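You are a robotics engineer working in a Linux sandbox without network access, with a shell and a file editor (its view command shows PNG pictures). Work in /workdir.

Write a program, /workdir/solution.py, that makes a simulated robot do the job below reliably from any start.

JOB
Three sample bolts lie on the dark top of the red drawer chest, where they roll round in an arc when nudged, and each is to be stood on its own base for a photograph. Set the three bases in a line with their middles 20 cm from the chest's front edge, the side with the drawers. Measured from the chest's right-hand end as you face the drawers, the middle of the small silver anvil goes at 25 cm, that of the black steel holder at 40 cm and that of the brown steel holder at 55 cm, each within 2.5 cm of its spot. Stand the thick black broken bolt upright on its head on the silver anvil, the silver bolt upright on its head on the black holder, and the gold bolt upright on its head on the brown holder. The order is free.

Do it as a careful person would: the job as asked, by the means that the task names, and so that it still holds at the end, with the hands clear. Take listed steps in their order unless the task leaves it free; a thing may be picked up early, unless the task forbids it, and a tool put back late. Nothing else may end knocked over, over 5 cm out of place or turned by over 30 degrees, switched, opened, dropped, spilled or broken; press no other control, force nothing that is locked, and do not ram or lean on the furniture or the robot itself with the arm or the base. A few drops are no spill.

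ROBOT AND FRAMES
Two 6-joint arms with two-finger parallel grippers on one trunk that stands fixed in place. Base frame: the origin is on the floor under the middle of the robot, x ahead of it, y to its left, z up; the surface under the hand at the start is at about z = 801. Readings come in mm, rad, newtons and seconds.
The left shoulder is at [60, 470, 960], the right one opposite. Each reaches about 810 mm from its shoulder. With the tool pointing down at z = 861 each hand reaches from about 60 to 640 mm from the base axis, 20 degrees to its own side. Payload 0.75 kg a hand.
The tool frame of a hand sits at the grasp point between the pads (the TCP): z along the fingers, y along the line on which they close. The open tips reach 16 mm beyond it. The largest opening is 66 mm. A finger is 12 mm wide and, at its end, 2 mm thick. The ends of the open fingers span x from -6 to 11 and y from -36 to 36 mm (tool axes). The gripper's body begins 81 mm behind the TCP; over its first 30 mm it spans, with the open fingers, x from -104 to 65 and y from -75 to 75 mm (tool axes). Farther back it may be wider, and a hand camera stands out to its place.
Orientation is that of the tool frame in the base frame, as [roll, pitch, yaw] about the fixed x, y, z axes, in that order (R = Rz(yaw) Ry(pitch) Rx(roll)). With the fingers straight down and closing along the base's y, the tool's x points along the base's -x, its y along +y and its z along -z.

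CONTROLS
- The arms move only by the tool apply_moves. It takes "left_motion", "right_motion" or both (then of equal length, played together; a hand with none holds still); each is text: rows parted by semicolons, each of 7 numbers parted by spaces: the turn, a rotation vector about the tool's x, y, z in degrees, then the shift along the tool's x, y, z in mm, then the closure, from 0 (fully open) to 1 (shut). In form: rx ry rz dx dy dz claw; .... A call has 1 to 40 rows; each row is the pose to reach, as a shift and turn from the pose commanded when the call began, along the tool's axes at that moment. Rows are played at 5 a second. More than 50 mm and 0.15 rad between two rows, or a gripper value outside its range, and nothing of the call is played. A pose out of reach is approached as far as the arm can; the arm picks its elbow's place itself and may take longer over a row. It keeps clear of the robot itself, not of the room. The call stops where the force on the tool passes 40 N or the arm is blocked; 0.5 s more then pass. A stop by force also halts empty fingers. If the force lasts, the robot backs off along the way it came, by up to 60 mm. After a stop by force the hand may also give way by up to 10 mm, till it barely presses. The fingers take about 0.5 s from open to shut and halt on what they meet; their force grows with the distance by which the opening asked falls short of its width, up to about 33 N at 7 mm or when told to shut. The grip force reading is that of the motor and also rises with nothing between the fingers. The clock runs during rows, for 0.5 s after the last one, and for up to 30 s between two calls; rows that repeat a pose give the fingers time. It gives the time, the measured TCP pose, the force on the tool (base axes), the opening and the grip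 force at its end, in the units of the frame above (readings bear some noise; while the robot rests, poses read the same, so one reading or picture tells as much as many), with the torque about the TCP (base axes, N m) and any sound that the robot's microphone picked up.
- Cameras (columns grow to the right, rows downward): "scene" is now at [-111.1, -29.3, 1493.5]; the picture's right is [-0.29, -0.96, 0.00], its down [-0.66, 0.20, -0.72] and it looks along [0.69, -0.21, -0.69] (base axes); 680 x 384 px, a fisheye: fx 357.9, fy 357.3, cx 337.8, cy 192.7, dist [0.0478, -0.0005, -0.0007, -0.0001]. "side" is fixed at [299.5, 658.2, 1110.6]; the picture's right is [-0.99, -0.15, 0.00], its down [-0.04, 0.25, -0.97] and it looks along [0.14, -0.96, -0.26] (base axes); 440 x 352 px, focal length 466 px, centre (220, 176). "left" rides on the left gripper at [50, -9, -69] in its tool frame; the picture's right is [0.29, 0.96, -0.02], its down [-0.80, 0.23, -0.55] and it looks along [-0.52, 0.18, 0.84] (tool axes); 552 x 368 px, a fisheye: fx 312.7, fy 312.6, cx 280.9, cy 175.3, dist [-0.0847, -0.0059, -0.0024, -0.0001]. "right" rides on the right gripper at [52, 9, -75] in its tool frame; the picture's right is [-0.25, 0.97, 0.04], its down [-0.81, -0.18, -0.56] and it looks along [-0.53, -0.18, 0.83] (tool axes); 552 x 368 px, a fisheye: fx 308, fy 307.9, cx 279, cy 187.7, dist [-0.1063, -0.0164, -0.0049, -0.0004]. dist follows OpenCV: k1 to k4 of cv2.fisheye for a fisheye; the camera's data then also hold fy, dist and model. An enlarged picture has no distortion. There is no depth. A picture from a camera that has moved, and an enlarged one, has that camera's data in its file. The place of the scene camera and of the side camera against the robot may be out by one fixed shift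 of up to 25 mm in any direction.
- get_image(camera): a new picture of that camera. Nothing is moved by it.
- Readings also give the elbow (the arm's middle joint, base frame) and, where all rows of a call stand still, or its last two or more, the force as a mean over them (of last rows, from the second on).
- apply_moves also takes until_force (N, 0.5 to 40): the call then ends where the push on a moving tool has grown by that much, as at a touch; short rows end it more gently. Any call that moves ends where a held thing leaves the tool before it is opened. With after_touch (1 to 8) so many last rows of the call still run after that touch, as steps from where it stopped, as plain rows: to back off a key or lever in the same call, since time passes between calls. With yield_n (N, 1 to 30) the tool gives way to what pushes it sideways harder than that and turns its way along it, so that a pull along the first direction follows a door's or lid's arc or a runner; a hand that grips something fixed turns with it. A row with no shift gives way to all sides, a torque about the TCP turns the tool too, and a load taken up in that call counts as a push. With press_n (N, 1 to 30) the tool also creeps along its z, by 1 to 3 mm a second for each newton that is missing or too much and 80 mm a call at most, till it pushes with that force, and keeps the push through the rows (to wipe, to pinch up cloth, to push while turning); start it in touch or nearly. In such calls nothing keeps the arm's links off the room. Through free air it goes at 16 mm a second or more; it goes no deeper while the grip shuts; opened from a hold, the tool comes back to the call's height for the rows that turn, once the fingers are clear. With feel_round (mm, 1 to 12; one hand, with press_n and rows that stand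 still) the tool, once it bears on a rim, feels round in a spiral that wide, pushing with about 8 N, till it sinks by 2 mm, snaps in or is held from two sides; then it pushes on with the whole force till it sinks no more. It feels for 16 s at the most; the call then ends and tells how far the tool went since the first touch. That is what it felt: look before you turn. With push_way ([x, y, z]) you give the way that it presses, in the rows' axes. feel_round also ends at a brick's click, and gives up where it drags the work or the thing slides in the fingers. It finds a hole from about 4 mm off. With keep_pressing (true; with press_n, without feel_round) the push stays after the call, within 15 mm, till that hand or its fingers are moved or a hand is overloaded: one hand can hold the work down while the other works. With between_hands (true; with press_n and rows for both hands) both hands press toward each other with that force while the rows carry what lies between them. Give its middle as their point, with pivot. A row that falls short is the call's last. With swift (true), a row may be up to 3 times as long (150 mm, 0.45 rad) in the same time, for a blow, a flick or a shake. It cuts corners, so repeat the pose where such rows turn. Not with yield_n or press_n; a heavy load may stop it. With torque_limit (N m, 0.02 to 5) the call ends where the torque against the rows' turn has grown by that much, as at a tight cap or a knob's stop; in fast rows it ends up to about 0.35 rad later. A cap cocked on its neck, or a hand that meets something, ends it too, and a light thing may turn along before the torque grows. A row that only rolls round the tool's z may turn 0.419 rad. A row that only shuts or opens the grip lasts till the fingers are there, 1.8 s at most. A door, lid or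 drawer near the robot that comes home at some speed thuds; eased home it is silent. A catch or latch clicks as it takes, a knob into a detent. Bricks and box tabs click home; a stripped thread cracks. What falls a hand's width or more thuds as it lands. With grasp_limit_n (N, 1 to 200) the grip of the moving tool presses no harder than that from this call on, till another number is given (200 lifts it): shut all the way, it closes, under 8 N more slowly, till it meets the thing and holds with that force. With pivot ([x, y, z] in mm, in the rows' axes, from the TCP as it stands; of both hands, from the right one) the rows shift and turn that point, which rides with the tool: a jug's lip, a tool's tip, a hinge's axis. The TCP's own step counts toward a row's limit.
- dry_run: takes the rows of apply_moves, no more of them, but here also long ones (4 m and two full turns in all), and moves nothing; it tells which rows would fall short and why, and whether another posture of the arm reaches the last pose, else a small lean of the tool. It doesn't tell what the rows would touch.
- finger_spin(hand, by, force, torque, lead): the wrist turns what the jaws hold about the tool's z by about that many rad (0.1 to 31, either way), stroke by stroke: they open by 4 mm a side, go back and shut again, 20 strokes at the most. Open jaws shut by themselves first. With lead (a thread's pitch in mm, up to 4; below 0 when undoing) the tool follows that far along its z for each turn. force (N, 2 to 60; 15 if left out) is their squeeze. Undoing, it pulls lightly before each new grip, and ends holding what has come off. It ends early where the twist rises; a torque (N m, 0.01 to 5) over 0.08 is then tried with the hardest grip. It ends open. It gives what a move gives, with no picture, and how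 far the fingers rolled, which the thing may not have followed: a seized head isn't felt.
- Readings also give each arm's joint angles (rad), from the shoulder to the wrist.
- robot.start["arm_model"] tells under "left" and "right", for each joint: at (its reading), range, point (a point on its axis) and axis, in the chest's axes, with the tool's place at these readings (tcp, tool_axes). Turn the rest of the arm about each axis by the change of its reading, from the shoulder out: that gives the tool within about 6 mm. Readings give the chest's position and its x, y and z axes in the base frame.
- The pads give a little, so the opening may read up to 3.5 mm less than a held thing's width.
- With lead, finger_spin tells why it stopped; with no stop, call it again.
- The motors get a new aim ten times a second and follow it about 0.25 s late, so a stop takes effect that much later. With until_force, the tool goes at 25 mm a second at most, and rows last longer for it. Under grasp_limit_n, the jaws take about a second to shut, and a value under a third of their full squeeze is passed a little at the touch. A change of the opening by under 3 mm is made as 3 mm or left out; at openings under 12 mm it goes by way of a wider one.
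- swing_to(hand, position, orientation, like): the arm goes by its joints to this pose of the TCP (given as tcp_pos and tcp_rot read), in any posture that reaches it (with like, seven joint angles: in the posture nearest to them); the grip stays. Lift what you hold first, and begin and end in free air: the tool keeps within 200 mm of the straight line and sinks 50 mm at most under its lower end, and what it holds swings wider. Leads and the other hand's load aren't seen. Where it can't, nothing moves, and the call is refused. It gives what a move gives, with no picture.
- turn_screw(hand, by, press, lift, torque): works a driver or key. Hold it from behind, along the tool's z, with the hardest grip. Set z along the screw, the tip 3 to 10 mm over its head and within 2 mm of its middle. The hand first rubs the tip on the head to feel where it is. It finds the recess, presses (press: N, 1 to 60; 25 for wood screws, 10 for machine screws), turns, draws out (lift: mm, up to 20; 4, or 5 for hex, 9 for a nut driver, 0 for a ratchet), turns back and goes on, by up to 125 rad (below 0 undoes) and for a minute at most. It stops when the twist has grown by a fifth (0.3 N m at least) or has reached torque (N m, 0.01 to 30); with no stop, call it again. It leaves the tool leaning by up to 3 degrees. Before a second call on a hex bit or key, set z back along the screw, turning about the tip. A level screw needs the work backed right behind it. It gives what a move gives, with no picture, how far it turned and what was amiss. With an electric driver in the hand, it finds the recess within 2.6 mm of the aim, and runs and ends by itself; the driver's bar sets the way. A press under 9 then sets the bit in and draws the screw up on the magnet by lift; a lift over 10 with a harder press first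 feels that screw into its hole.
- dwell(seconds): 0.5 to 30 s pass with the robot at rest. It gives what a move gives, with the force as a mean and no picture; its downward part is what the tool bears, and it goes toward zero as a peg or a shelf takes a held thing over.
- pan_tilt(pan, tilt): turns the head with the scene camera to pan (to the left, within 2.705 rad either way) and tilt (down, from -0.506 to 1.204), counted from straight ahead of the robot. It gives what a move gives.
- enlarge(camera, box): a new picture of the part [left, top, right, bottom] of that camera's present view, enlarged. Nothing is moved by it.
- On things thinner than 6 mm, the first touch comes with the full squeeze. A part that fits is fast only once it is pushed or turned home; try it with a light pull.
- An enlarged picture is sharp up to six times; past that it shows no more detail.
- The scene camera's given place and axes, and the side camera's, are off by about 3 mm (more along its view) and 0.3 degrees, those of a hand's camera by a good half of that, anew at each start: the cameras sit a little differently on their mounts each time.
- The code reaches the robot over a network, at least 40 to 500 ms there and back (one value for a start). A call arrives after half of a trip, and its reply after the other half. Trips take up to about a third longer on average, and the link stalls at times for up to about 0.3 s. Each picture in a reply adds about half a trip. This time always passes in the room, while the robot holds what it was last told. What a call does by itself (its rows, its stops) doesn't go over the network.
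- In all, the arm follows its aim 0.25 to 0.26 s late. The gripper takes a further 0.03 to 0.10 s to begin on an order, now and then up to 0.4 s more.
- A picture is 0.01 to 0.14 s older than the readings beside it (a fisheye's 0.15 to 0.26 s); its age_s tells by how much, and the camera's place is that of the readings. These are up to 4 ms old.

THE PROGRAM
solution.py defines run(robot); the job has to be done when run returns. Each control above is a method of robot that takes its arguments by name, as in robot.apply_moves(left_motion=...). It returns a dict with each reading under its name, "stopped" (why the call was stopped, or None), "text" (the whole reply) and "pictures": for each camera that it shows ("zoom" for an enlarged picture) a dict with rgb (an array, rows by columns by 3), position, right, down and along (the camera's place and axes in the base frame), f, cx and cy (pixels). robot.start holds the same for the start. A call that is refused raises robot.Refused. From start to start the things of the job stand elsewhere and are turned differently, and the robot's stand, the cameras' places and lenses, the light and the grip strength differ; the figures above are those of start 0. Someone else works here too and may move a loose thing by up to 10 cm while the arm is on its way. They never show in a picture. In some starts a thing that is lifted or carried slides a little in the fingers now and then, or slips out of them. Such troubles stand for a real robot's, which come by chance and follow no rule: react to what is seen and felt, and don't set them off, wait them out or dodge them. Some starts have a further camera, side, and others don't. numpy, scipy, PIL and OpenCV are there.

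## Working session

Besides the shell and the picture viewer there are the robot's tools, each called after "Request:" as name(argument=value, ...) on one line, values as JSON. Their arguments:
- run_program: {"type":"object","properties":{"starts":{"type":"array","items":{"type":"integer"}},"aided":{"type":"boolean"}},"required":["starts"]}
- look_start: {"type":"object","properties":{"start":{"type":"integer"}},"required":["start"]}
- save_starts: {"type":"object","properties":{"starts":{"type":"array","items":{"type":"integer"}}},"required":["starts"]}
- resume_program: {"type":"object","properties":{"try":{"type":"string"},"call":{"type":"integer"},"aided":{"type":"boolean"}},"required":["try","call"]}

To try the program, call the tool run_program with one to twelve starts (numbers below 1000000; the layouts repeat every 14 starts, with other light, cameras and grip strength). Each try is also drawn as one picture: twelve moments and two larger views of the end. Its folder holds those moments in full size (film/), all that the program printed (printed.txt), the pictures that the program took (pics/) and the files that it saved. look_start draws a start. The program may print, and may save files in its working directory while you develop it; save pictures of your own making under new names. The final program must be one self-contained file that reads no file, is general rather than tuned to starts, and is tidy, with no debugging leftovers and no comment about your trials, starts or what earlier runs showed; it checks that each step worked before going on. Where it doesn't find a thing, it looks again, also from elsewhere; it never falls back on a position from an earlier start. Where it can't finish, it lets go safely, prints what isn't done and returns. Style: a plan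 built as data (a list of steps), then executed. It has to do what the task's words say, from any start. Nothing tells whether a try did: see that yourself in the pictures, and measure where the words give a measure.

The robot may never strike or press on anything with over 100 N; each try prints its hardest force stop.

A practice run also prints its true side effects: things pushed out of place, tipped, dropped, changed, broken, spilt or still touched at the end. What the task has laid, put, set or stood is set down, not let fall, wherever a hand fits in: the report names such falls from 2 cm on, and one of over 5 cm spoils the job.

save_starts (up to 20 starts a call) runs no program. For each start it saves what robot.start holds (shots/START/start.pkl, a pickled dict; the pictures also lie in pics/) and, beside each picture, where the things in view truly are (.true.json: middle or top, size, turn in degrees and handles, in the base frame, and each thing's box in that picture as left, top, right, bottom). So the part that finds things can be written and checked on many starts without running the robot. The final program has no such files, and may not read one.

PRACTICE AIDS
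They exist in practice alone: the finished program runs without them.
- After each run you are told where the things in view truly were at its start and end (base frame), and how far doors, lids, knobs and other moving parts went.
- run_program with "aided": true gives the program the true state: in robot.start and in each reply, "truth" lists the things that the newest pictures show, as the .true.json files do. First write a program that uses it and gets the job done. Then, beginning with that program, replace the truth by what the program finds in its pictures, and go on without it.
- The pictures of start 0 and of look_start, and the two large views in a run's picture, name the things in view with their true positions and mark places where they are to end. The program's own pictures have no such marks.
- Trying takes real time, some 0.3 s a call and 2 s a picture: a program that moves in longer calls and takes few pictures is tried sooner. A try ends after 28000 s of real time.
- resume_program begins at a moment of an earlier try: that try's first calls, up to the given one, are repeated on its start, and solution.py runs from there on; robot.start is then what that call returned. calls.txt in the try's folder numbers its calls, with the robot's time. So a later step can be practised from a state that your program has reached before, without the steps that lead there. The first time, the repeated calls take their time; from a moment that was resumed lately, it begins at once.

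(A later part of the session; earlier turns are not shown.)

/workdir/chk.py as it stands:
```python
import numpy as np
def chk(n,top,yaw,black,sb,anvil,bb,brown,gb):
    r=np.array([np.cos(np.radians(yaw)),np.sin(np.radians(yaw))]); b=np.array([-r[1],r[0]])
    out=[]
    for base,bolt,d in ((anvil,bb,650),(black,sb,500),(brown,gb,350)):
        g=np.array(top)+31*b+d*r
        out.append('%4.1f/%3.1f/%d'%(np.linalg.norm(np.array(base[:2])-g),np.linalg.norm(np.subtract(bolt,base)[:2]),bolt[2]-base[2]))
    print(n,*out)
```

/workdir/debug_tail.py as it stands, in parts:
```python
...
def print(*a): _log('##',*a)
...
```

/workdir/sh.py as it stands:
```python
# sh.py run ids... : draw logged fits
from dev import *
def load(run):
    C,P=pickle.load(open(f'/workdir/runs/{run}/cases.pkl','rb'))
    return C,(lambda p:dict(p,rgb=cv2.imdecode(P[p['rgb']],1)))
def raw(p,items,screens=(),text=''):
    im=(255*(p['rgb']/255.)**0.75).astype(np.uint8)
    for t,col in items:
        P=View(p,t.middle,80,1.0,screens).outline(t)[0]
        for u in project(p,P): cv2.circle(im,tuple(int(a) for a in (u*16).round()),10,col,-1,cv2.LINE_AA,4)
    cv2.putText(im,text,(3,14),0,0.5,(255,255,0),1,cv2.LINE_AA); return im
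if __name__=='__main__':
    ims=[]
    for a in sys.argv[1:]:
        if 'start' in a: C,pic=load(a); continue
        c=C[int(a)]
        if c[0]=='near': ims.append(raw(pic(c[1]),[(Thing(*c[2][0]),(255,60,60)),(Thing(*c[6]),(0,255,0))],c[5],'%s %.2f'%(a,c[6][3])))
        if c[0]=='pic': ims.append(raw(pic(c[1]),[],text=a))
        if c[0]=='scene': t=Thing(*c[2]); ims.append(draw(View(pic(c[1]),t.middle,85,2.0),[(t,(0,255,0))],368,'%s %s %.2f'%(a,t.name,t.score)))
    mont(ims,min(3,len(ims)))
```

Request:
run_program(starts=[214,215,216,217,218,219,220])

```text
start 214: the program ran to its end; ended at 448 s after 388 calls; force stops 0; side effects: none; picture: runs/029_start214/film.png
truly, at the start (base frame, mm): threaded bolt holder middle [538.0, -70.0, 827.0], turned -21.0 degrees; fixture chest top top [500.0, 350.0, 803.0], turned -94.0 degrees; m-twenty hex bolt middle [406.0, -265.0, 815.0], turned -94.0 degrees; small spare anvil middle [576.0, -516.0, 826.0], turned 112.0 degrees; broken bolt middle [420.0, -447.0, 818.0], turned -94.0 degrees; threaded bolt holder middle [614.0, 75.0, 823.0], turned -52.0 degrees; m-twenty hex bolt middle [453.0, 152.0, 815.0], turned -94.0 degrees; impact record sheet middle [503.0, 550.0, 803.0], its own corners [[379.0, 417.0, 803.0], [587.0, 389.0, 803.0], [627.0, 683.0, 803.0], [419.0, 711.0, 803.0]], 100% lying open; m-sixteen washer middle [543.0, -396.0, 804.0], turned -83.0 degrees; m-twelve wedges drawer middle [454.0, 578.0, 684.0], slid to 0.0 (shut 0.0, open 240.0); m-twenty wedges drawer middle [395.0, -320.0, 684.0], slid to 0.0 (shut 0.0, open 240.0); wiping rag middle [534.0, 997.0, 806.0], its own corners [[451.0, 1116.0, 806.0], [431.0, 900.0, 806.0], [610.0, 881.0, 806.0], [631.0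, 1097.0, 806.0]], 100% lying open; cloth tray middle [532.0, 999.0, 813.0], turned -94.0 degrees; m-twelve holders drawer middle [454.0, 578.0, 546.0], slid to 0.0 (shut 0.0, open 240.0)
truly, at the end (base frame, mm): threaded bolt holder middle [497.0, -147.0, 827.0], turned -33.0 degrees; fixture chest top top [500.0, 350.0, 803.0], turned -94.0 degrees; m-twenty hex bolt middle [496.0, -146.0, 887.0], turned -61.0 degrees; small spare anvil middle [489.0, -297.0, 826.0], turned 169.0 degrees; broken bolt middle [488.0, -295.0, 892.0], turned -71.0 degrees; threaded bolt holder middle [509.0, 1.0, 823.0], turned -76.0 degrees; m-twenty hex bolt middle [511.0, 2.0, 880.0], turned -130.0 degrees; impact record sheet middle [503.0, 550.0, 803.0], its own corners [[379.0, 417.0, 803.0], [587.0, 389.0, 803.0], [627.0, 683.0, 803.0], [419.0, 711.0, 803.0]], 100% lying open; m-sixteen washer middle [543.0, -396.0, 804.0], turned -83.0 degrees; m-twelve wedges drawer middle [454.0, 578.0, 684.0], slid to 0.0 (shut 0.0, open 240.0); m-twenty wedges drawer middle [395.0, -320.0, 684.0], slid to 0.0 (shut 0.0, open 240.0)
truly, parts that move: m-twelve wedges drawer slides from 0 (shut) to 240 (open) mm: 0 at the start, 0 to 0 on the way, 0 at the end; m-twenty wedges drawer slides from 0 (shut) to 240 (open) mm: 0 at the start, 0 to 0 on the way, 0 at the end; m-twelve holders drawer slides from 0 (shut) to 240 (open) mm: 0 at the start, 0 to 0 on the way, 0 at the end; m-twenty holders drawer slides from 0 (shut) to 240 (open) mm: 0 at the start, 0 to 0 on the way, 0 at the end; m-sixteen wedges drawer slides from 0 (shut) to 240 (open) mm: 0 at the start, 0 to 0 on the way, 0 at the end; m-sixteen holders drawer slides from 0 (shut) to 240 (open) mm: 0 at the start, 0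 to 0 on the way, 0 at the end
set the black holder on its spot
the right hand does not see the black holder where it was
set the black holder on its spot
set the brown holder on its spot
stand the gold bolt on the brown holder
stand the silver bolt on the black holder
set the anvil on its spot
stand the broken bolt on the anvil
Done: each bolt stands on its base.

start 215: the program ran to its end; ended at 446 s after 388 calls; force stops 0; side effects: none; picture: runs/029_start215/film.png
truly, at the start (base frame, mm): threaded bolt holder middle [489.0, -75.0, 830.0], turned -138.0 degrees; fixture chest top top [473.0, 357.0, 807.0], turned -90.0 degrees; m-twenty hex bolt middle [418.0, -263.0, 820.0], turned -90.0 degrees; small spare anvil middle [589.0, -498.0, 831.0], turned 100.0 degrees; broken bolt middle [444.0, -443.0, 822.0], turned -90.0 degrees; threaded bolt holder middle [621.0, 153.0, 827.0], turned 2.0 degrees; m-twenty hex bolt middle [439.0, 157.0, 820.0], turned -90.0 degrees; m-sixteen wedges drawer middle [412.0, 132.0, 688.0], slid to 0.0 (shut 0.0, open 240.0); m-sixteen washer middle [622.0, -356.0, 808.0], turned -109.0 degrees; m-twenty wedges drawer middle [364.0, -318.0, 688.0], slid to 46.7 (shut 0.0, open 240.0); wedge test plate middle [364.0, -205.0, 661.0], turned -90.0 degrees; wedge test plate middle [370.0, -323.0, 662.0], turned -90.0 degrees; wedge test plate middle [365.0, -435.0, 663.0], turned -90.0 degrees
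truly, at the end (base frame, mm): threaded bolt holder middle [505.0, -142.0, 830.0], turned -141.0 degrees; fixture chest top top [473.0, 357.0, 807.0], turned -90.0 degrees; m-twenty hex bolt middle [507.0, -141.0, 890.0], turned -49.0 degrees; small spare anvil middle [503.0, -295.0, 831.0], turned 143.0 degrees; broken bolt middle [504.0, -295.0, 898.0], turned -71.0 degrees; threaded bolt holder middle [508.0, 3.0, 827.0], turned -25.0 degrees; m-twenty hex bolt middle [510.0, 2.0, 882.0], turned -130.0 degrees; impact record sheet middle [463.0, 557.0, 807.0], its own corners [[348.0, 416.0, 807.0], [557.0, 401.0, 807.0], [579.0, 697.0, 807.0], [369.0, 712.0, 807.0]], 100% lying open; m-twelve wedges drawer middle [413.0, 582.0, 688.0], slid to 0.0 (shut 0.0, open 240.0); wedge test plate middle [365.0, -435.0, 663.0], turned -90.0 degrees; m-twenty wedges drawer middle [364.0, -318.0, 688.0], slid to 46.7 (shut 0.0, open 240.0); wedge test plate middle [370.0, -323.0, 662.0], turned -90.0 degrees; m-sixteen washer middle [622.0, -356.0, 808.0], turned -109.0 degrees
truly, parts that move: m-sixteen wedges drawer slides from 0 (shut) to 240 (open) mm: 0 at the start, 0 to 0 on the way, 0 at the end; m-twenty wedges drawer slides from 0 (shut) to 240 (open) mm: 46.7 at the start, 46.7 to 46.7 on the way, 46.7 at the end; m-twelve wedges drawer slides from 0 (shut) to 240 (open) mm: 0 at the start, 0 to 0 on the way, 0 at the end; m-twenty holders drawer slides from 0 (shut) to 240 (open) mm: 0 at the start, 0 to 0 on the way, 0 at the end; m-sixteen holders drawer slides from 0 (shut) to 240 (open) mm: 0 at the start, 0 to 0 on the way, 0 at the end
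set the black holder on its spot
set the brown holder on its spot
stand the gold bolt on the brown holder
stand the silver bolt on the black holder
the right hand does not see the silver bolt where it was
stand the silver bolt on the black holder
set the anvil on its spot
stand the broken bolt on the anvil
Done: each bolt stands on its base.

start 216: the program ran to its end; ended at 423 s after 356 calls; force stops 0; side effects: none; picture: runs/029_start216/film.png
truly, at the start (base frame, mm): threaded bolt holder middle [543.0, -84.0, 819.0], turned -109.0 degrees; fixture chest top top [452.0, 339.0, 795.0], turned -92.0 degrees; m-twenty hex bolt middle [381.0, -279.0, 807.0], turned -92.0 degrees; small spare anvil middle [491.0, -478.0, 817.0], turned 77.0 degrees; broken bolt middle [403.0, -460.0, 810.0], turned -92.0 degrees; threaded bolt holder middle [508.0, 126.0, 815.0], turned -65.0 degrees; m-twenty hex bolt middle [413.0, 140.0, 807.0], turned -92.0 degrees; m-sixteen washer middle [599.0, -343.0, 796.0], turned -50.0 degrees; m-sixteen wedges drawer middle [386.0, 116.0, 676.0], slid to 0.0 (shut 0.0, open 240.0); m-twenty wedges drawer middle [373.0, -334.0, 676.0], slid to 0.0 (shut 0.0, open 240.0)
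truly, at the end (base frame, mm): threaded bolt holder middle [470.0, -158.0, 819.0], turned -110.0 degrees; fixture chest top top [452.0, 339.0, 795.0], turned -92.0 degrees; m-twenty hex bolt middle [470.0, -158.0, 879.0], turned -50.0 degrees; small spare anvil middle [467.0, -310.0, 817.0], turned 97.0 degrees; broken bolt middle [468.0, -308.0, 882.0], turned -60.0 degrees; threaded bolt holder middle [476.0, -12.0, 815.0], turned -84.0 degrees; m-twenty hex bolt middle [476.0, -13.0, 871.0], turned -140.0 degrees; impact record sheet middle [448.0, 539.0, 795.0], its own corners [[329.0, 402.0, 795.0], [538.0, 381.0, 795.0], [567.0, 677.0, 795.0], [358.0, 697.0, 795.0]], 100% lying open; m-twelve wedges drawer middle [355.0, 567.0, 676.0], slid to 42.7 (shut 0.0, open 240.0); m-twenty wedges drawer middle [373.0, -334.0, 676.0], slid to 0.0 (shut 0.0, open 240.0); m-sixteen washer middle [599.0, -343.0, 796.0], turned -50.0 degrees; wedge test plate middle [377.0, 683.0, 648.0], turned -92.0 degrees
truly, parts that move: m-sixteen wedges drawer slides from 0 (shut) to 240 (open) mm: 0 at the start, 0 to 0 on the way, 0 at the end; m-twenty wedges drawer slides from 0 (shut) to 240 (open) mm: 0 at the start, 0 to 0 on the way, 0 at the end; m-twelve wedges drawer slides from 0 (shut) to 240 (open) mm: 42.7 at the start, 42.7 to 42.7 on the way, 42.7 at the end; m-twenty holders drawer slides from 0 (shut) to 240 (open) mm: 0 at the start, 0 to 0 on the way, 0 at the end; m-sixteen holders drawer slides from 0 (shut) to 240 (open) mm: 0 at the start, 0 to 0 on the way, 0 at the end; m-sixteen washers drawer slides from 0 (shut) to 240 (open) mm: 0 at the start, 0 to 0 on the way, 0 at the end; m-twenty washers drawer slides from 0 (shut) to 240 (open) mm: 47.7 at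 the start, 47.7 to 47.7 on the way, 47.7 at the end
set the black holder on its spot
the right hand does not see the black holder where it was
set the black holder on its spot
set the brown holder on its spot
stand the gold bolt on the brown holder
stand the silver bolt on the black holder
set the anvil on its spot
stand the broken bolt on the anvil
Done: each bolt stands on its base.

start 217: the program ran to its end; ended at 516 s after 399 calls; force stops 0; side effects: none; picture: runs/029_start217/film.png
truly, at the start (base frame, mm): threaded bolt holder middle [578.0, 54.0, 831.0], turned 120.0 degrees; fixture chest top top [457.0, 424.0, 807.0], turned -88.0 degrees; m-twenty hex bolt middle [430.0, -197.0, 820.0], turned -88.0 degrees; small spare anvil middle [557.0, -426.0, 830.0], turned -149.0 degrees; broken bolt middle [464.0, -376.0, 822.0], turned -88.0 degrees; threaded bolt holder middle [549.0, 206.0, 827.0], turned -86.0 degrees; m-twenty hex bolt middle [432.0, 223.0, 820.0], turned -88.0 degrees; m-sixteen wedges drawer middle [406.0, 197.0, 688.0], slid to 0.0 (shut 0.0, open 240.0); m-sixteen washer middle [592.0, -325.0, 809.0], turned -120.0 degrees; m-twenty wedges drawer middle [426.0, -253.0, 688.0], slid to 0.0 (shut 0.0, open 240.0)
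truly, at the end (base frame, mm): threaded bolt holder middle [510.0, -71.0, 831.0], turned 95.0 degrees; fixture chest top top [457.0, 424.0, 807.0], turned -88.0 degrees; m-twenty hex bolt middle [509.0, -72.0, 890.0], turned -50.0 degrees; small spare anvil middle [516.0, -222.0, 830.0], turned -123.0 degrees; broken bolt middle [517.0, -221.0, 895.0], turned -60.0 degrees; threaded bolt holder middle [505.0, 80.0, 827.0], turned -94.0 degrees; m-twenty hex bolt middle [502.0, 79.0, 883.0], turned -127.0 degrees; impact record sheet middle [438.0, 624.0, 807.0], its own corners [[330.0, 478.0, 807.0], [539.0, 472.0, 807.0], [547.0, 769.0, 807.0], [338.0, 775.0, 808.0]], 100% lying open; m-twelve wedges drawer middle [387.0, 646.0, 688.0], slid to 0.0 (shut 0.0, open 240.0); m-sixteen washer middle [592.0, -325.0, 809.0], turned -120.0 degrees; m-twenty wedges drawer middle [426.0, -253.0, 688.0], slid to 0.0 (shut 0.0, open 240.0)
truly, parts that move: m-sixteen wedges drawer slides from 0 (shut) to 240 (open) mm: 0 at the start, 0 to 0 on the way, 0 at the end; m-twenty wedges drawer slides from 0 (shut) to 240 (open) mm: 0 at the start, 0 to 0 on the way, 0 at the end; m-twelve wedges drawer slides from 0 (shut) to 240 (open) mm: 0 at the start, 0 to 0 on the way, 0 at the end; m-sixteen holders drawer slides from 0 (shut) to 240 (open) mm: 0 at the start, 0 to 0 on the way, 0 at the end; m-twenty holders drawer slides from 0 (shut) to 240 (open) mm: 0 at the start, 0 to 0 on the way, 0 at the end
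move the black holder to a handier place
set the black holder on its spot
the black holder has been moved
set the black holder on its spot
set the brown holder on its spot
stand the gold bolt on the brown holder
stand the silver bolt on the black holder
set the anvil on its spot
stand the broken bolt on the anvil
Done: each bolt stands on its base.

start 218: the program ran to its end; ended at 510 s after 329 calls; force stops 0; side effects: none; picture: runs/029_start218/film.png
truly, at the start (base frame, mm): threaded bolt holder middle [433.0, -21.0, 822.0], turned -113.0 degrees; fixture chest top top [433.0, 363.0, 799.0], turned -90.0 degrees; m-twenty hex bolt middle [376.0, -257.0, 812.0], turned -90.0 degrees; small spare anvil middle [568.0, -449.0, 823.0], turned -60.0 degrees; broken bolt middle [401.0, -437.0, 815.0], turned -90.0 degrees; threaded bolt holder middle [532.0, 109.0, 819.0], turned 145.0 degrees; m-twenty hex bolt middle [398.0, 163.0, 812.0], turned -90.0 degrees; m-sixteen washer middle [554.0, -294.0, 801.0], turned -53.0 degrees; m-sixteen wedges drawer middle [334.0, 138.0, 680.0], slid to 37.3 (shut 0.0, open 240.0); wedge test plate middle [345.0, 140.0, 654.0], turned -90.0 degrees; m-twenty wedges drawer middle [369.0, -312.0, 680.0], slid to 0.0 (shut 0.0, open 240.0); wedge test plate middle [341.0, 255.0, 653.0], turned -90.0 degrees
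truly, at the end (base frame, mm): threaded bolt holder middle [461.0, -135.0, 822.0], turned -123.0 degrees; fixture chest top top [433.0, 363.0, 799.0], turned -90.0 degrees; m-twenty hex bolt middle [462.0, -134.0, 882.0], turned -48.0 degrees; small spare anvil middle [462.0, -285.0, 823.0], turned -35.0 degrees; broken bolt middle [465.0, -285.0, 889.0], turned -79.0 degrees; threaded bolt holder middle [460.0, 12.0, 819.0], turned 135.0 degrees; m-twenty hex bolt middle [460.0, 12.0, 874.0], turned -140.0 degrees; impact record sheet middle [424.0, 563.0, 800.0], its own corners [[308.0, 423.0, 800.0], [517.0, 407.0, 799.0], [540.0, 703.0, 800.0], [330.0, 719.0, 800.0]], 100% lying open; m-twelve wedges drawer middle [348.0, 588.0, 680.0], slid to 25.5 (shut 0.0, open 240.0); m-sixteen washer middle [554.0, -294.0, 801.0], turned -53.0 degrees; m-twenty wedges drawer middle [369.0, -312.0, 680.0], slid to 0.0 (shut 0.0, open 240.0); wedge test plate middle [341.0, 255.0, 653.0], turned -90.0 degrees
truly, parts that move: m-sixteen wedges drawer slides from 0 (shut) to 240 (open) mm: 37.3 at the start, 37.3 to 37.3 on the way, 37.3 at the end; m-twenty wedges drawer slides from 0 (shut) to 240 (open) mm: 0 at the start, 0 to 0 on the way, 0 at the end; m-twelve wedges drawer slides from 0 (shut) to 240 (open) mm: 25.5 at the start, 25.5 to 25.5 on the way, 25.5 at the end; m-twenty holders drawer slides from 0 (shut) to 240 (open) mm: 0 at the start, 0 to 0 on the way, 0 at the end; m-sixteen holders drawer slides from 0 (shut) to 240 (open) mm: 47.1 at the start, 47.1 to 47.1 on the way, 47.1 at the end
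set the black holder on its spot
set the brown holder on its spot
stand the gold bolt on the brown holder
stand the silver bolt on the black holder
set the anvil on its spot
stand the broken bolt on the anvil
Done: each bolt stands on its base.

start 219: the program ran to its end; ended at 517 s after 341 calls; force stops 0; side effects: none; picture: runs/029_start219/film.png
truly, at the start (base frame, mm): threaded bolt holder middle [559.0, -19.0, 820.0], turned -144.0 degrees; fixture chest top top [445.0, 433.0, 796.0], turned -86.0 degrees; m-twenty hex bolt middle [437.0, -189.0, 809.0], turned -86.0 degrees; small spare anvil middle [526.0, -279.0, 817.0], turned 120.0 degrees; broken bolt middle [476.0, -367.0, 811.0], turned -86.0 degrees; threaded bolt holder middle [568.0, 242.0, 816.0], turned -141.0 degrees; m-twenty hex bolt middle [426.0, 231.0, 809.0], turned -86.0 degrees; m-sixteen wedges drawer middle [363.0, 202.0, 677.0], slid to 38.3 (shut 0.0, open 240.0); wedge test plate middle [388.0, 98.0, 652.0], turned -86.0 degrees; wedge test plate middle [374.0, 204.0, 651.0], turned -86.0 degrees; wedge test plate middle [361.0, 319.0, 650.0], turned -86.0 degrees; m-twenty wedges drawer middle [434.0, -244.0, 677.0], slid to 0.0 (shut 0.0, open 240.0)
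truly, at the end (base frame, mm): threaded bolt holder middle [512.0, -66.0, 820.0], turned -139.0 degrees; fixture chest top top [445.0, 433.0, 796.0], turned -86.0 degrees; m-twenty hex bolt middle [512.0, -65.0, 881.0], turned -43.0 degrees; small spare anvil middle [526.0, -214.0, 817.0], turned 127.0 degrees; broken bolt middle [528.0, -214.0, 880.0], turned -61.0 degrees; threaded bolt holder middle [503.0, 78.0, 816.0], turned -172.0 degrees; m-twenty hex bolt middle [504.0, 78.0, 873.0], turned -140.0 degrees; impact record sheet middle [421.0, 632.0, 796.0], its own corners [[316.0, 483.0, 796.0], [526.0, 484.0, 796.0], [525.0, 781.0, 796.0], [316.0, 780.0, 796.0]], 100% lying open; m-twelve wedges drawer middle [369.0, 653.0, 677.0], slid to 0.0 (shut 0.0, open 240.0); wedge test plate middle [361.0, 319.0, 650.0], turned -86.0 degrees; m-twenty wedges drawer middle [434.0, -244.0, 677.0], slid to 0.0 (shut 0.0, open 240.0)
truly, parts that move: m-sixteen wedges drawer slides from 0 (shut) to 240 (open) mm: 38.3 at the start, 38.3 to 38.3 on the way, 38.3 at the end; m-twenty wedges drawer slides from 0 (shut) to 240 (open) mm: 0 at the start, 0 to 0 on the way, 0 at the end; m-twelve wedges drawer slides from 0 (shut) to 240 (open) mm: 0 at the start, 0 to 0 on the way, 0 at the end; m-twenty holders drawer slides from 0 (shut) to 240 (open) mm: 0 at the start, 0 to 0 on the way, 0 at the end; m-sixteen holders drawer slides from 0 (shut) to 240 (open) mm: 0 at the start, 0 to 0 on the way, 0 at the end; m-sixteen washers drawer slides from 0 (shut) to 240 (open) mm: 46.7 at the start, 46.7 to 46.7 on the way, 46.7 at the end; m-twenty washers drawer slides from 0 (shut) to 240 (open) mm: 28.9 at the start, 28.9 to 28.9 on the way, 28.9 at the end
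set the black holder on its spot
set the brown holder on its spot
stand the gold bolt on the brown holder
stand the silver bolt on the black holder
set the anvil on its spot
stand the broken bolt on the anvil
Done: each bolt stands on its base.

start 220: the program ran to its end; ended at 460 s after 393 calls; force stops 0; side effects: none; picture: runs/029_start220/film.png
truly, at the start (base frame, mm): threaded bolt holder middle [592.0, 34.0, 824.0], turned -105.0 degrees; fixture chest top top [413.0, 398.0, 799.0], turned -84.0 degrees; m-twenty hex bolt middle [428.0, -224.0, 812.0], turned -84.0 degrees; small spare anvil middle [564.0, -303.0, 821.0], turned -56.0 degrees; broken bolt middle [473.0, -400.0, 815.0], turned -84.0 degrees; threaded bolt holder middle [473.0, 121.0, 820.0], turned 87.0 degrees; m-twenty hex bolt middle [401.0, 196.0, 812.0], turned -84.0 degrees; impact record sheet middle [381.0, 596.0, 800.0], its own corners [[282.0, 444.0, 800.0], [492.0, 452.0, 799.0], [480.0, 749.0, 800.0], [271.0, 740.0, 800.0]], 100% lying open; m-twelve wedges drawer middle [329.0, 616.0, 680.0], slid to 0.0 (shut 0.0, open 240.0); m-twenty wedges drawer middle [396.0, -282.0, 680.0], slid to 31.4 (shut 0.0, open 240.0); m-sixteen washer middle [640.0, -238.0, 801.0], turned -82.0 degrees; wedge test plate middle [402.0, -287.0, 654.0], turned -84.0 degrees; wedge test plate middle [383.0, -170.0, 653.0], turned -84.0 degrees; wedge test plate middle [410.0, -398.0, 656.0], turned -84.0 degrees; wiping rag middle [334.0, 1041.0, 803.0], its own corners [[232.0, 1144.0, 803.0], [250.0, 928.0, 803.0], [430.0, 941.0, 803.0], [412.0, 1157.0, 803.0]], 100% lying open; cloth tray middle [332.0, 1043.0, 809.0], turned -84.0 degrees
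truly, at the end (base frame, mm): threaded bolt holder middle [500.0, -101.0, 824.0], turned -138.0 degrees; fixture chest top top [413.0, 398.0, 799.0], turned -84.0 degrees; m-twenty hex bolt middle [500.0, -100.0, 884.0], turned -48.0 degrees; small spare anvil middle [517.0, -245.0, 821.0], turned -47.0 degrees; broken bolt middle [519.0, -244.0, 886.0], turned -60.0 degrees; threaded bolt holder middle [484.0, 46.0, 820.0], turned 67.0 degrees; m-twenty hex bolt middle [483.0, 48.0, 877.0], turned -123.0 degrees; impact record sheet middle [381.0, 596.0, 800.0], its own corners [[282.0, 444.0, 800.0], [492.0, 452.0, 799.0], [480.0, 749.0, 800.0], [271.0, 740.0, 800.0]], 100% lying open; m-twelve wedges drawer middle [329.0, 616.0, 680.0], slid to 0.0 (shut 0.0, open 240.0); wedge test plate middle [410.0, -398.0, 656.0], turned -84.0 degrees; m-twenty wedges drawer middle [396.0, -282.0, 680.0], slid to 31.4 (shut 0.0, open 240.0); wedge test plate middle [402.0, -287.0, 654.0], turned -84.0 degrees
truly, parts that move: m-twelve wedges drawer slides from 0 (shut) to 240 (open) mm: 0 at the start, 0 to 0 on the way, 0 at the end; m-twenty wedges drawer slides from 0 (shut) to 240 (open) mm: 31.4 at the start, 31.4 to 31.4 on the way, 31.4 at the end; m-sixteen wedges drawer slides from 0 (shut) to 240 (open) mm: 0 at the start, 0 to 0 on the way, 0 at the end; m-sixteen holders drawer slides from 0 (shut) to 240 (open) mm: 0 at the start, 0 to 0 on the way, 0 at the end; m-sixteen washers drawer slides from 0 (shut) to 240 (open) mm: 0 at the start, 0 to 0 on the way, 0 at the end; m-twenty holders drawer slides from 0 (shut) to 240 (open) mm: 0 at the start, 0 to 0 on the way, 0 at the end; m-twenty washers drawer slides from 0 (shut) to 240 (open) mm: 0 at the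 start, 0 to 0 on the way, 0 at the end
move the brown holder to a handier place
set the black holder on its spot
set the brown holder on its spot
stand the gold bolt on the brown holder
stand the silver bolt on the black holder
set the anvil on its spot
stand the broken bolt on the anvil
Done: each bolt stands on its base.
```

```bash
cd /workdir && python - <<'E'
from chk import chk
chk(214,(500,350),-94,(497,-147,827),(496,-146,887),(489,-297,826),(488,-295,892),(509,1,823),(511,2,880))
chk(215,(473,357),-90,(505,-142,830),(507,-141,890),(503,-295,831),(504,-295,898),(508,3,827),(510,2,882))
chk(216,(452,339),-92,(470,-158,819),(470,-158,879),(467,-310,817),(468,-308,882),(476,-12,815),(476,-13,871))
chk(217,(457,424),-88,(510,-71,831),(509,-72,890),(516,-222,830),(517,-221,895),(505,80,827),(502,79,883))
chk(218,(433,363),-90,(461,-135,822),(462,-134,882),(462,-285,823),(465,-285,889),(460,12,819),(460,12,874))
chk(219,(445,433),-86,(512,-66,820),(512,-65,881),(526,-214,817),(528,-214,880),(503,78,816),(504,78,873))
chk(220,(413,398),-84,(500,-101,824),(500,-100,884),(517,-245,821),(519,-244,886),(484,46,820),(483,48,877))
import glob,cv2,numpy as np
ims=[]
for d in sorted(glob.glob('runs/02[89]_start*')):
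    f=sorted(glob.glob(d+'/film/11_*'))[0]; im=cv2.imread(f); h,w=im.shape[:2]
    c=cv2.resize(im[int(h*.25):int(h*.6),int(w*.3):int(w*.68)],(400,208),interpolation=cv2.INTER_CUBIC)
    c=np.clip(c*1.4,0,255).astype(np.uint8)
    cv2.putText(c,d[-3:],(5,20),0,0.7,(0,255,255),2); ims.append(c)
ims+=[0*ims[0]]*(15-len(ims))
cv2.imwrite('m2.png',np.vstack([np.hstack(ims[i:i+3]) for i in range(0,15,3)]))
E
cmp solution.py runs/028_start207/solution.py && cmp solution.py runs/029_start220/solution.py && echo same; cat replay.py | head -40; head -30 runs/028_start208/calls.txt | cut -c1-120
```

```text
214  4.9/2.2/66  4.1/1.4/60  3.4/2.2/57
215  2.2/1.0/67  1.4/2.2/60  5.7/2.2/55
216  6.9/2.2/65  5.9/0.0/60  5.2/1.0/56
217  5.9/1.4/65  5.8/1.4/59  6.7/3.2/56
218  2.8/3.0/66  3.6/1.4/60  4.1/0.0/55
219  4.8/2.0/63  2.7/1.0/61  8.4/1.0/57
220  5.2/2.2/65  6.3/1.0/60  8.0/2.2/57
same
from sh import *
import json
def P(run,n):
    f=glob.glob(f'runs/{run}/pics/{n:03d}_*.png')[0] if isinstance(n,int) else f'runs/{run}/pics/{n}.png'
    p=json.load(open(f[:-3]+'json')); p['rgb']=cv2.imread(f)[...,::-1].copy(); return p
class Rep:
    def __init__(s,run): s.run=run; s.n=5; s.start=pickle.load(open('shots/%s/start.pkl'%run.split('start')[1],'rb'))
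    def pan_tilt(s,**k): pass
    dwell=pan_tilt
    def get_image(s,**k):
        s.n+=1
        while not glob.glob(f'runs/{s.run}/pics/{s.n:03d}_*.png'): s.n+=1
        p=P(s.run,s.n); return {'pictures':{'zoom':p,'scene':p}}
    enlarge=get_image
cam=lambda p:pose(p['position'],Rotation.from_matrix(camera_axes(p).T).as_matrix())
def hand(arm,n):
    r=arm.robot
    if not hasattr(arm,'mount'): arm.mount=inverse(arm.reading)@cam(P(r.run,'000_'+arm.side))
    p=P(r.run,n); arm.reading=cam(p)@inverse(arm.mount); z=Arm(r,arm.world,arm.side)
    arm.joints=min(z.solutions(arm.reading),key=lambda q:abs(q[3]))
    return carried(p,arm.tool@inverse(arm.reading))
def take_pics(arm,t,ns):
    arm.width=opening_for(t); arm.load=None
    for n,reach in zip(ns,(48,20,12,10,10,10)):
        s=arm.sight(hand(arm,n),t,reach)
        if s: d=apply(arm.tool,s.seen.middle)-t.middle; arm.correct(s); print(n,t.name,'%.2f'%s.seen.score,d,np.degrees(arm.offsets),arm.shift)
        else: print(n,'not seen')
    return s
1 1.9 s swing_to
2 3.6 s swing_to
3 4.9 s pan_tilt
4 6.0 s dwell
5 6.2 s get_image
6 6.3 s enlarge
7 7.1 s enlarge
8 7.3 s enlarge
9 7.7 s enlarge
10 8.0 s enlarge
11 8.5 s enlarge
12 8.8 s enlarge
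13 9.1 s enlarge
14 9.5 s enlarge
15 33.6 s apply_moves
16 35.2 s swing_to
17 36.6 s swing_to
18 37.7 s dwell
19 37.8 s get_image
20 38.5 s enlarge
21 40.1 s apply_moves
22 42.1 s apply_moves
23 43.2 s dwell
24 43.3 s get_image
25 45.9 s apply_moves
26 47.1 s apply_moves
27 48.7 s swing_to
28 50.3 s swing_to
29 50.4 s enlarge
30 50.9 s enlarge
```

View /workdir/m2.png

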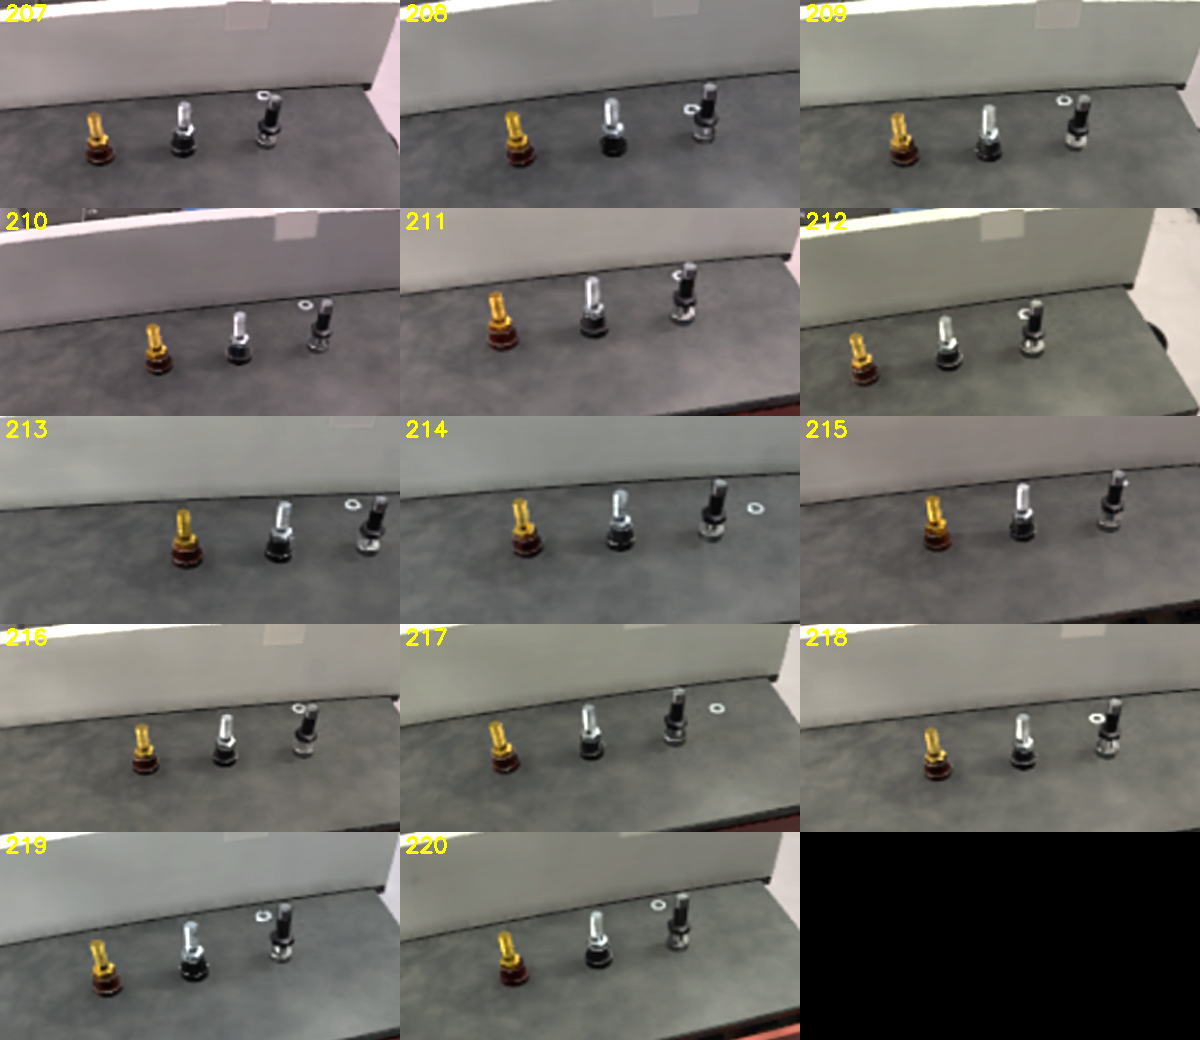

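```bash
cd /workdir && cmp solution.py old/solution_028.py && echo "solution unchanged"; python - <<'E'
import glob,json,cv2,numpy as np
rows=[]
for run in ('028_start208','028_start212','029_start214','029_start215','029_start216','029_start217'):
    zs=[(f,json.load(open(f))) for f in sorted(glob.glob(f'runs/{run}/pics/*_zoom.json'))]
    fmin=min(j['f'] for _,j in zs)
    ov=[f[:-4]+'png' for f,j in zs if j['f']<1.3*fmin]
    print(run,[o.split('/')[-1] for o in ov])
    pair=[]
    for o in (ov[0],ov[2] if len(ov)>2 else ov[-1]):
        im=cv2.imread(o); h,w=im.shape[:2]
        c=cv2.resize(im[int(h*.3):int(h*.8)],(600,300),interpolation=cv2.INTER_AREA)[20:260]
        c=np.clip(c*1.4,0,255).astype(np.uint8)
        cv2.putText(c,run[-3:]+' '+o.split('/')[-1][:3],(5,20),0,0.7,(0,255,255),2); pair.append(c)
    rows.append(np.hstack(pair))
cv2.imwrite('m1.png',np.vstack(rows))
E
```

```text
solution unchanged
028_start208 ['007_zoom.png', '008_zoom.png', '040_zoom.png']
028_start212 ['007_zoom.png', '008_zoom.png', '101_zoom.png']
029_start214 ['007_zoom.png', '008_zoom.png', '040_zoom.png']
029_start215 ['007_zoom.png', '008_zoom.png']
029_start216 ['007_zoom.png', '008_zoom.png', '038_zoom.png']
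029_start217 ['007_zoom.png', '008_zoom.png', '088_zoom.png']
```

View /workdir/m1.png

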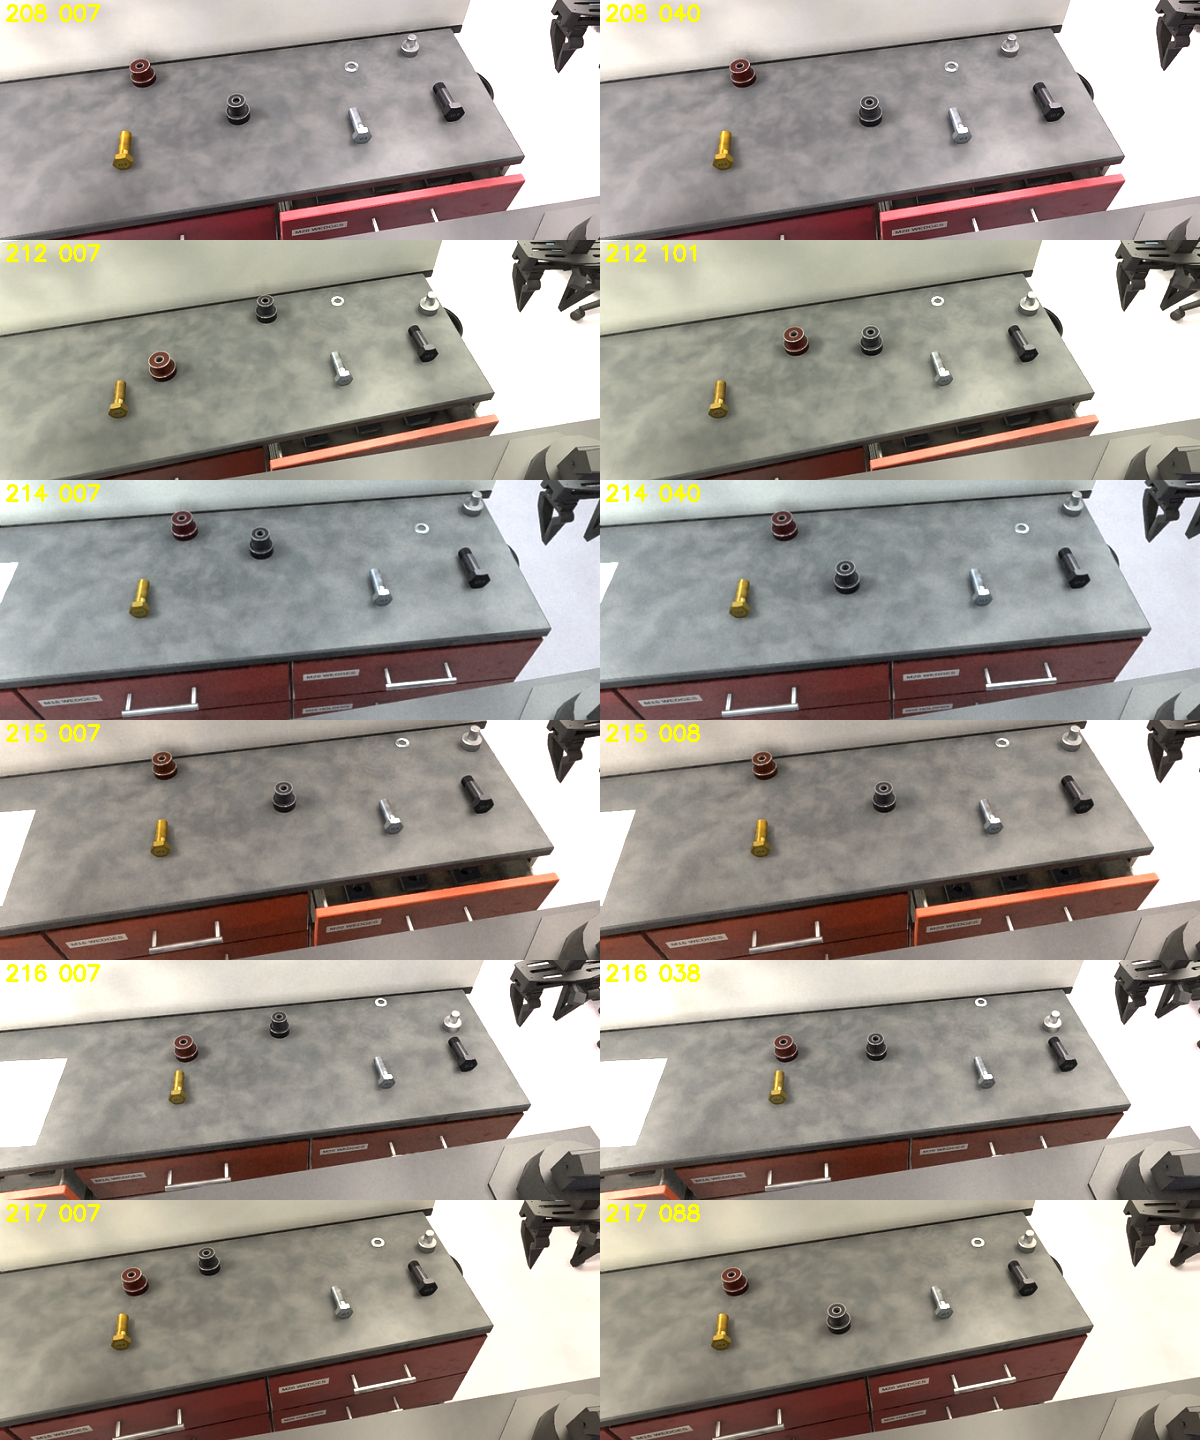

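```bash
cd /workdir && for r in 029_start215 029_start217; do echo $r; ls runs/$r/pics/*.png | sed 's/.*\///; s/.png//' | awk -F_ '{printf "%s%s ", $1, substr($2,1,1)}' | fold -w 240; echo; done; awk '{printf "%s:%s:%s ", $1,int($2),substr($4,1,2)}' runs/029_start215/calls.txt | tr ' ' '\n' | sed -n 150,235p | tr '\n' ' '
```

```text
029_start215
000l 000r 000s 000s 006s 007z 008z 009z 010z 011z 012z 013z 014z 015z 016z 022r 023z 027r 030r 034r 040r 043r 062z 063z 064z 065z 066z 067z 074l 075z 080z 087l 091l 094l 101l 105l 128z 129z 130z 131z 132z 133z 139l 140z 143l 148l 151l 157l 
165l 170l 177l 184l 190l 199l 200z 210z 211z 212z 213z 214z 220r 221z 225r 229r 234z 235z 236z 237z 238z 243r 247r 250r 253r 258r 265r 270r 274r 277r 283r 292r 293z 301z 302z 303z 304z 310r 313r 316r 319r 325r 328r 348z 349z 350z 351z 357r 
360r 363r 366r 371r 378r 382r 387r 393r 397r 401r 411r 412z 422z 423z 424z 425z 426z 427z 
029_start217
000l 000r 000s 000s 006s 007z 008z 009z 010z 011z 012z 013z 014z 015z 022l 023z 029l 032l 038l 046l 049l 067z 068z 069z 070z 071z 077r 078z 082z 083z 084z 085z 086z 087z 088z 090z 096r 097z 102r 105r 109r 115r 118r 137z 138z 139z 140z 141z 
147l 150l 153l 157l 162l 166l 184z 185z 186z 187z 188z 193l 197l 200l 204l 210l 217l 223l 226l 229l 236l 242l 245l 253l 254z 264z 265z 266z 267z 272r 273z 277r 280r 283r 288r 295r 300r 303r 307r 316r 317z 327z 328z 329z 333r 336r 340r 343r 
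348r 351r 368z 369z 370z 371z 376r 380r 383r 386r 391r 397r 401r 406r 412r 415r 419r 426r 427z 436z 437z 438z 439z 441z 442z 
150:186:ap 151:187:ap 152:188:ap 153:190:dw 154:190:ge 155:191:ap 156:192:ap 157:193:ap 158:194:ap 159:195:dw 160:195:ge 161:197:ap 162:198:ap 163:199:ap 164:200:ap 165:201:dw 166:201:ge 167:203:ap 168:204:ap 169:205:ap 170:206:ap 171:207:ap 172:208:ap 173:209:dw 174:209:ge 175:209:en 176:211:ap 177:213:ap 178:214:ap 179:217:ap 180:218:sw 181:220:sw 182:221:sw 183:223:sw 184:223:en 185:223:en 186:224:en 187:224:en 188:224:en 189:226:ap 190:228:sw 191:229:sw 192:230:dw 193:230:ge 194:231:en 195:233:ap 196:235:ap 197:236:dw 198:236:ge 199:238:ap 200:239:ap 201:240:dw 202:240:ge 203:243:ap 204:244:sw 205:245:sw 206:246:en 207:246:en 208:246:en 209:247:en 210:247:en 211:250:ap 212:251:sw 213:253:sw 214:254:dw 215:254:ge 216:257:ap 217:258:dw 218:258:ge 219:260:ap 220:261:dw 221:261:ge 222:263:ap 223:264:dw 224:264:ge 225:266:ap 226:267:ap 227:268:ap 228:270:dw 229:270:ge 230:271:sw 231:273:sw 232:274:sw 233:276:sw 234:277:dw 235:277:ge 
```

```bash
cd /workdir && python - <<'E'
import glob,cv2,numpy as np
def im(run,n,size):
    f=glob.glob(f'runs/{run}/pics/{n:03d}_*.png')[0]
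    c=cv2.resize(cv2.imread(f),size,interpolation=cv2.INTER_AREA)
    cv2.putText(c,f'{run[-3:]} {n}',(5,20),0,0.6,(0,255,255),2); return c
a='029_start215'; b='029_start217'
rows=[np.hstack([im(a,n,(420,280)) for n in (220,225,229)]),
      np.hstack([im(a,n,(420,280)) for n in (243,247,250)]),
      np.hstack([im(a,n,(210,210)) for n in (221,234,235,236,237,238)]),
      np.hstack([im(b,n,(210,210)) for n in (68,69,70,71,78,82)])]
cv2.imwrite('m1.png',np.vstack(rows))
E
```

```text
(no output)
```

View /workdir/m1.png

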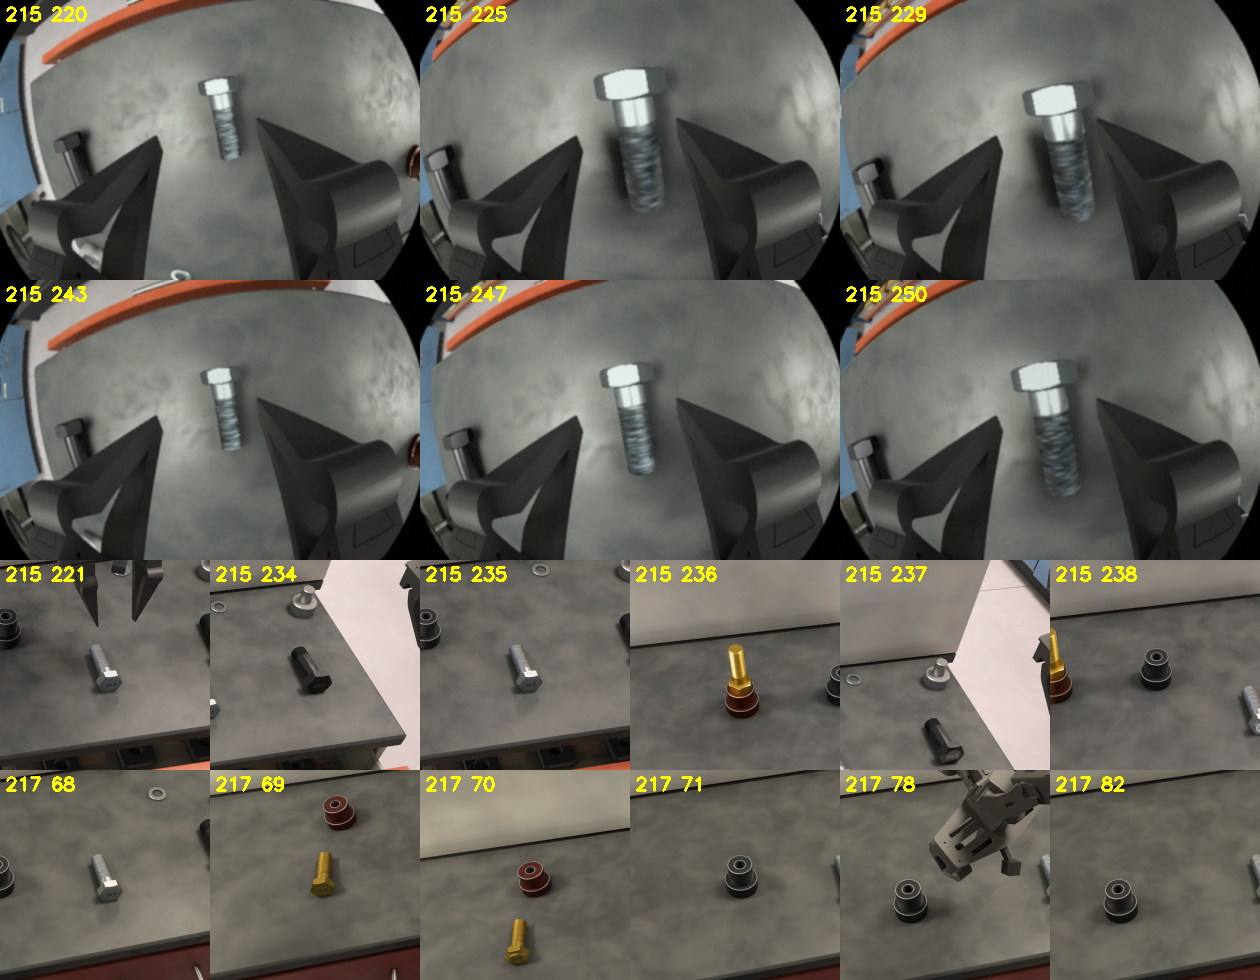

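Request:
save_starts(starts=[215])

```text
shots/215: start.pkl, pics/000_scene.true.json, pics/000_right.true.json, pics/000_left.true.json, pics/000_side.true.json
```

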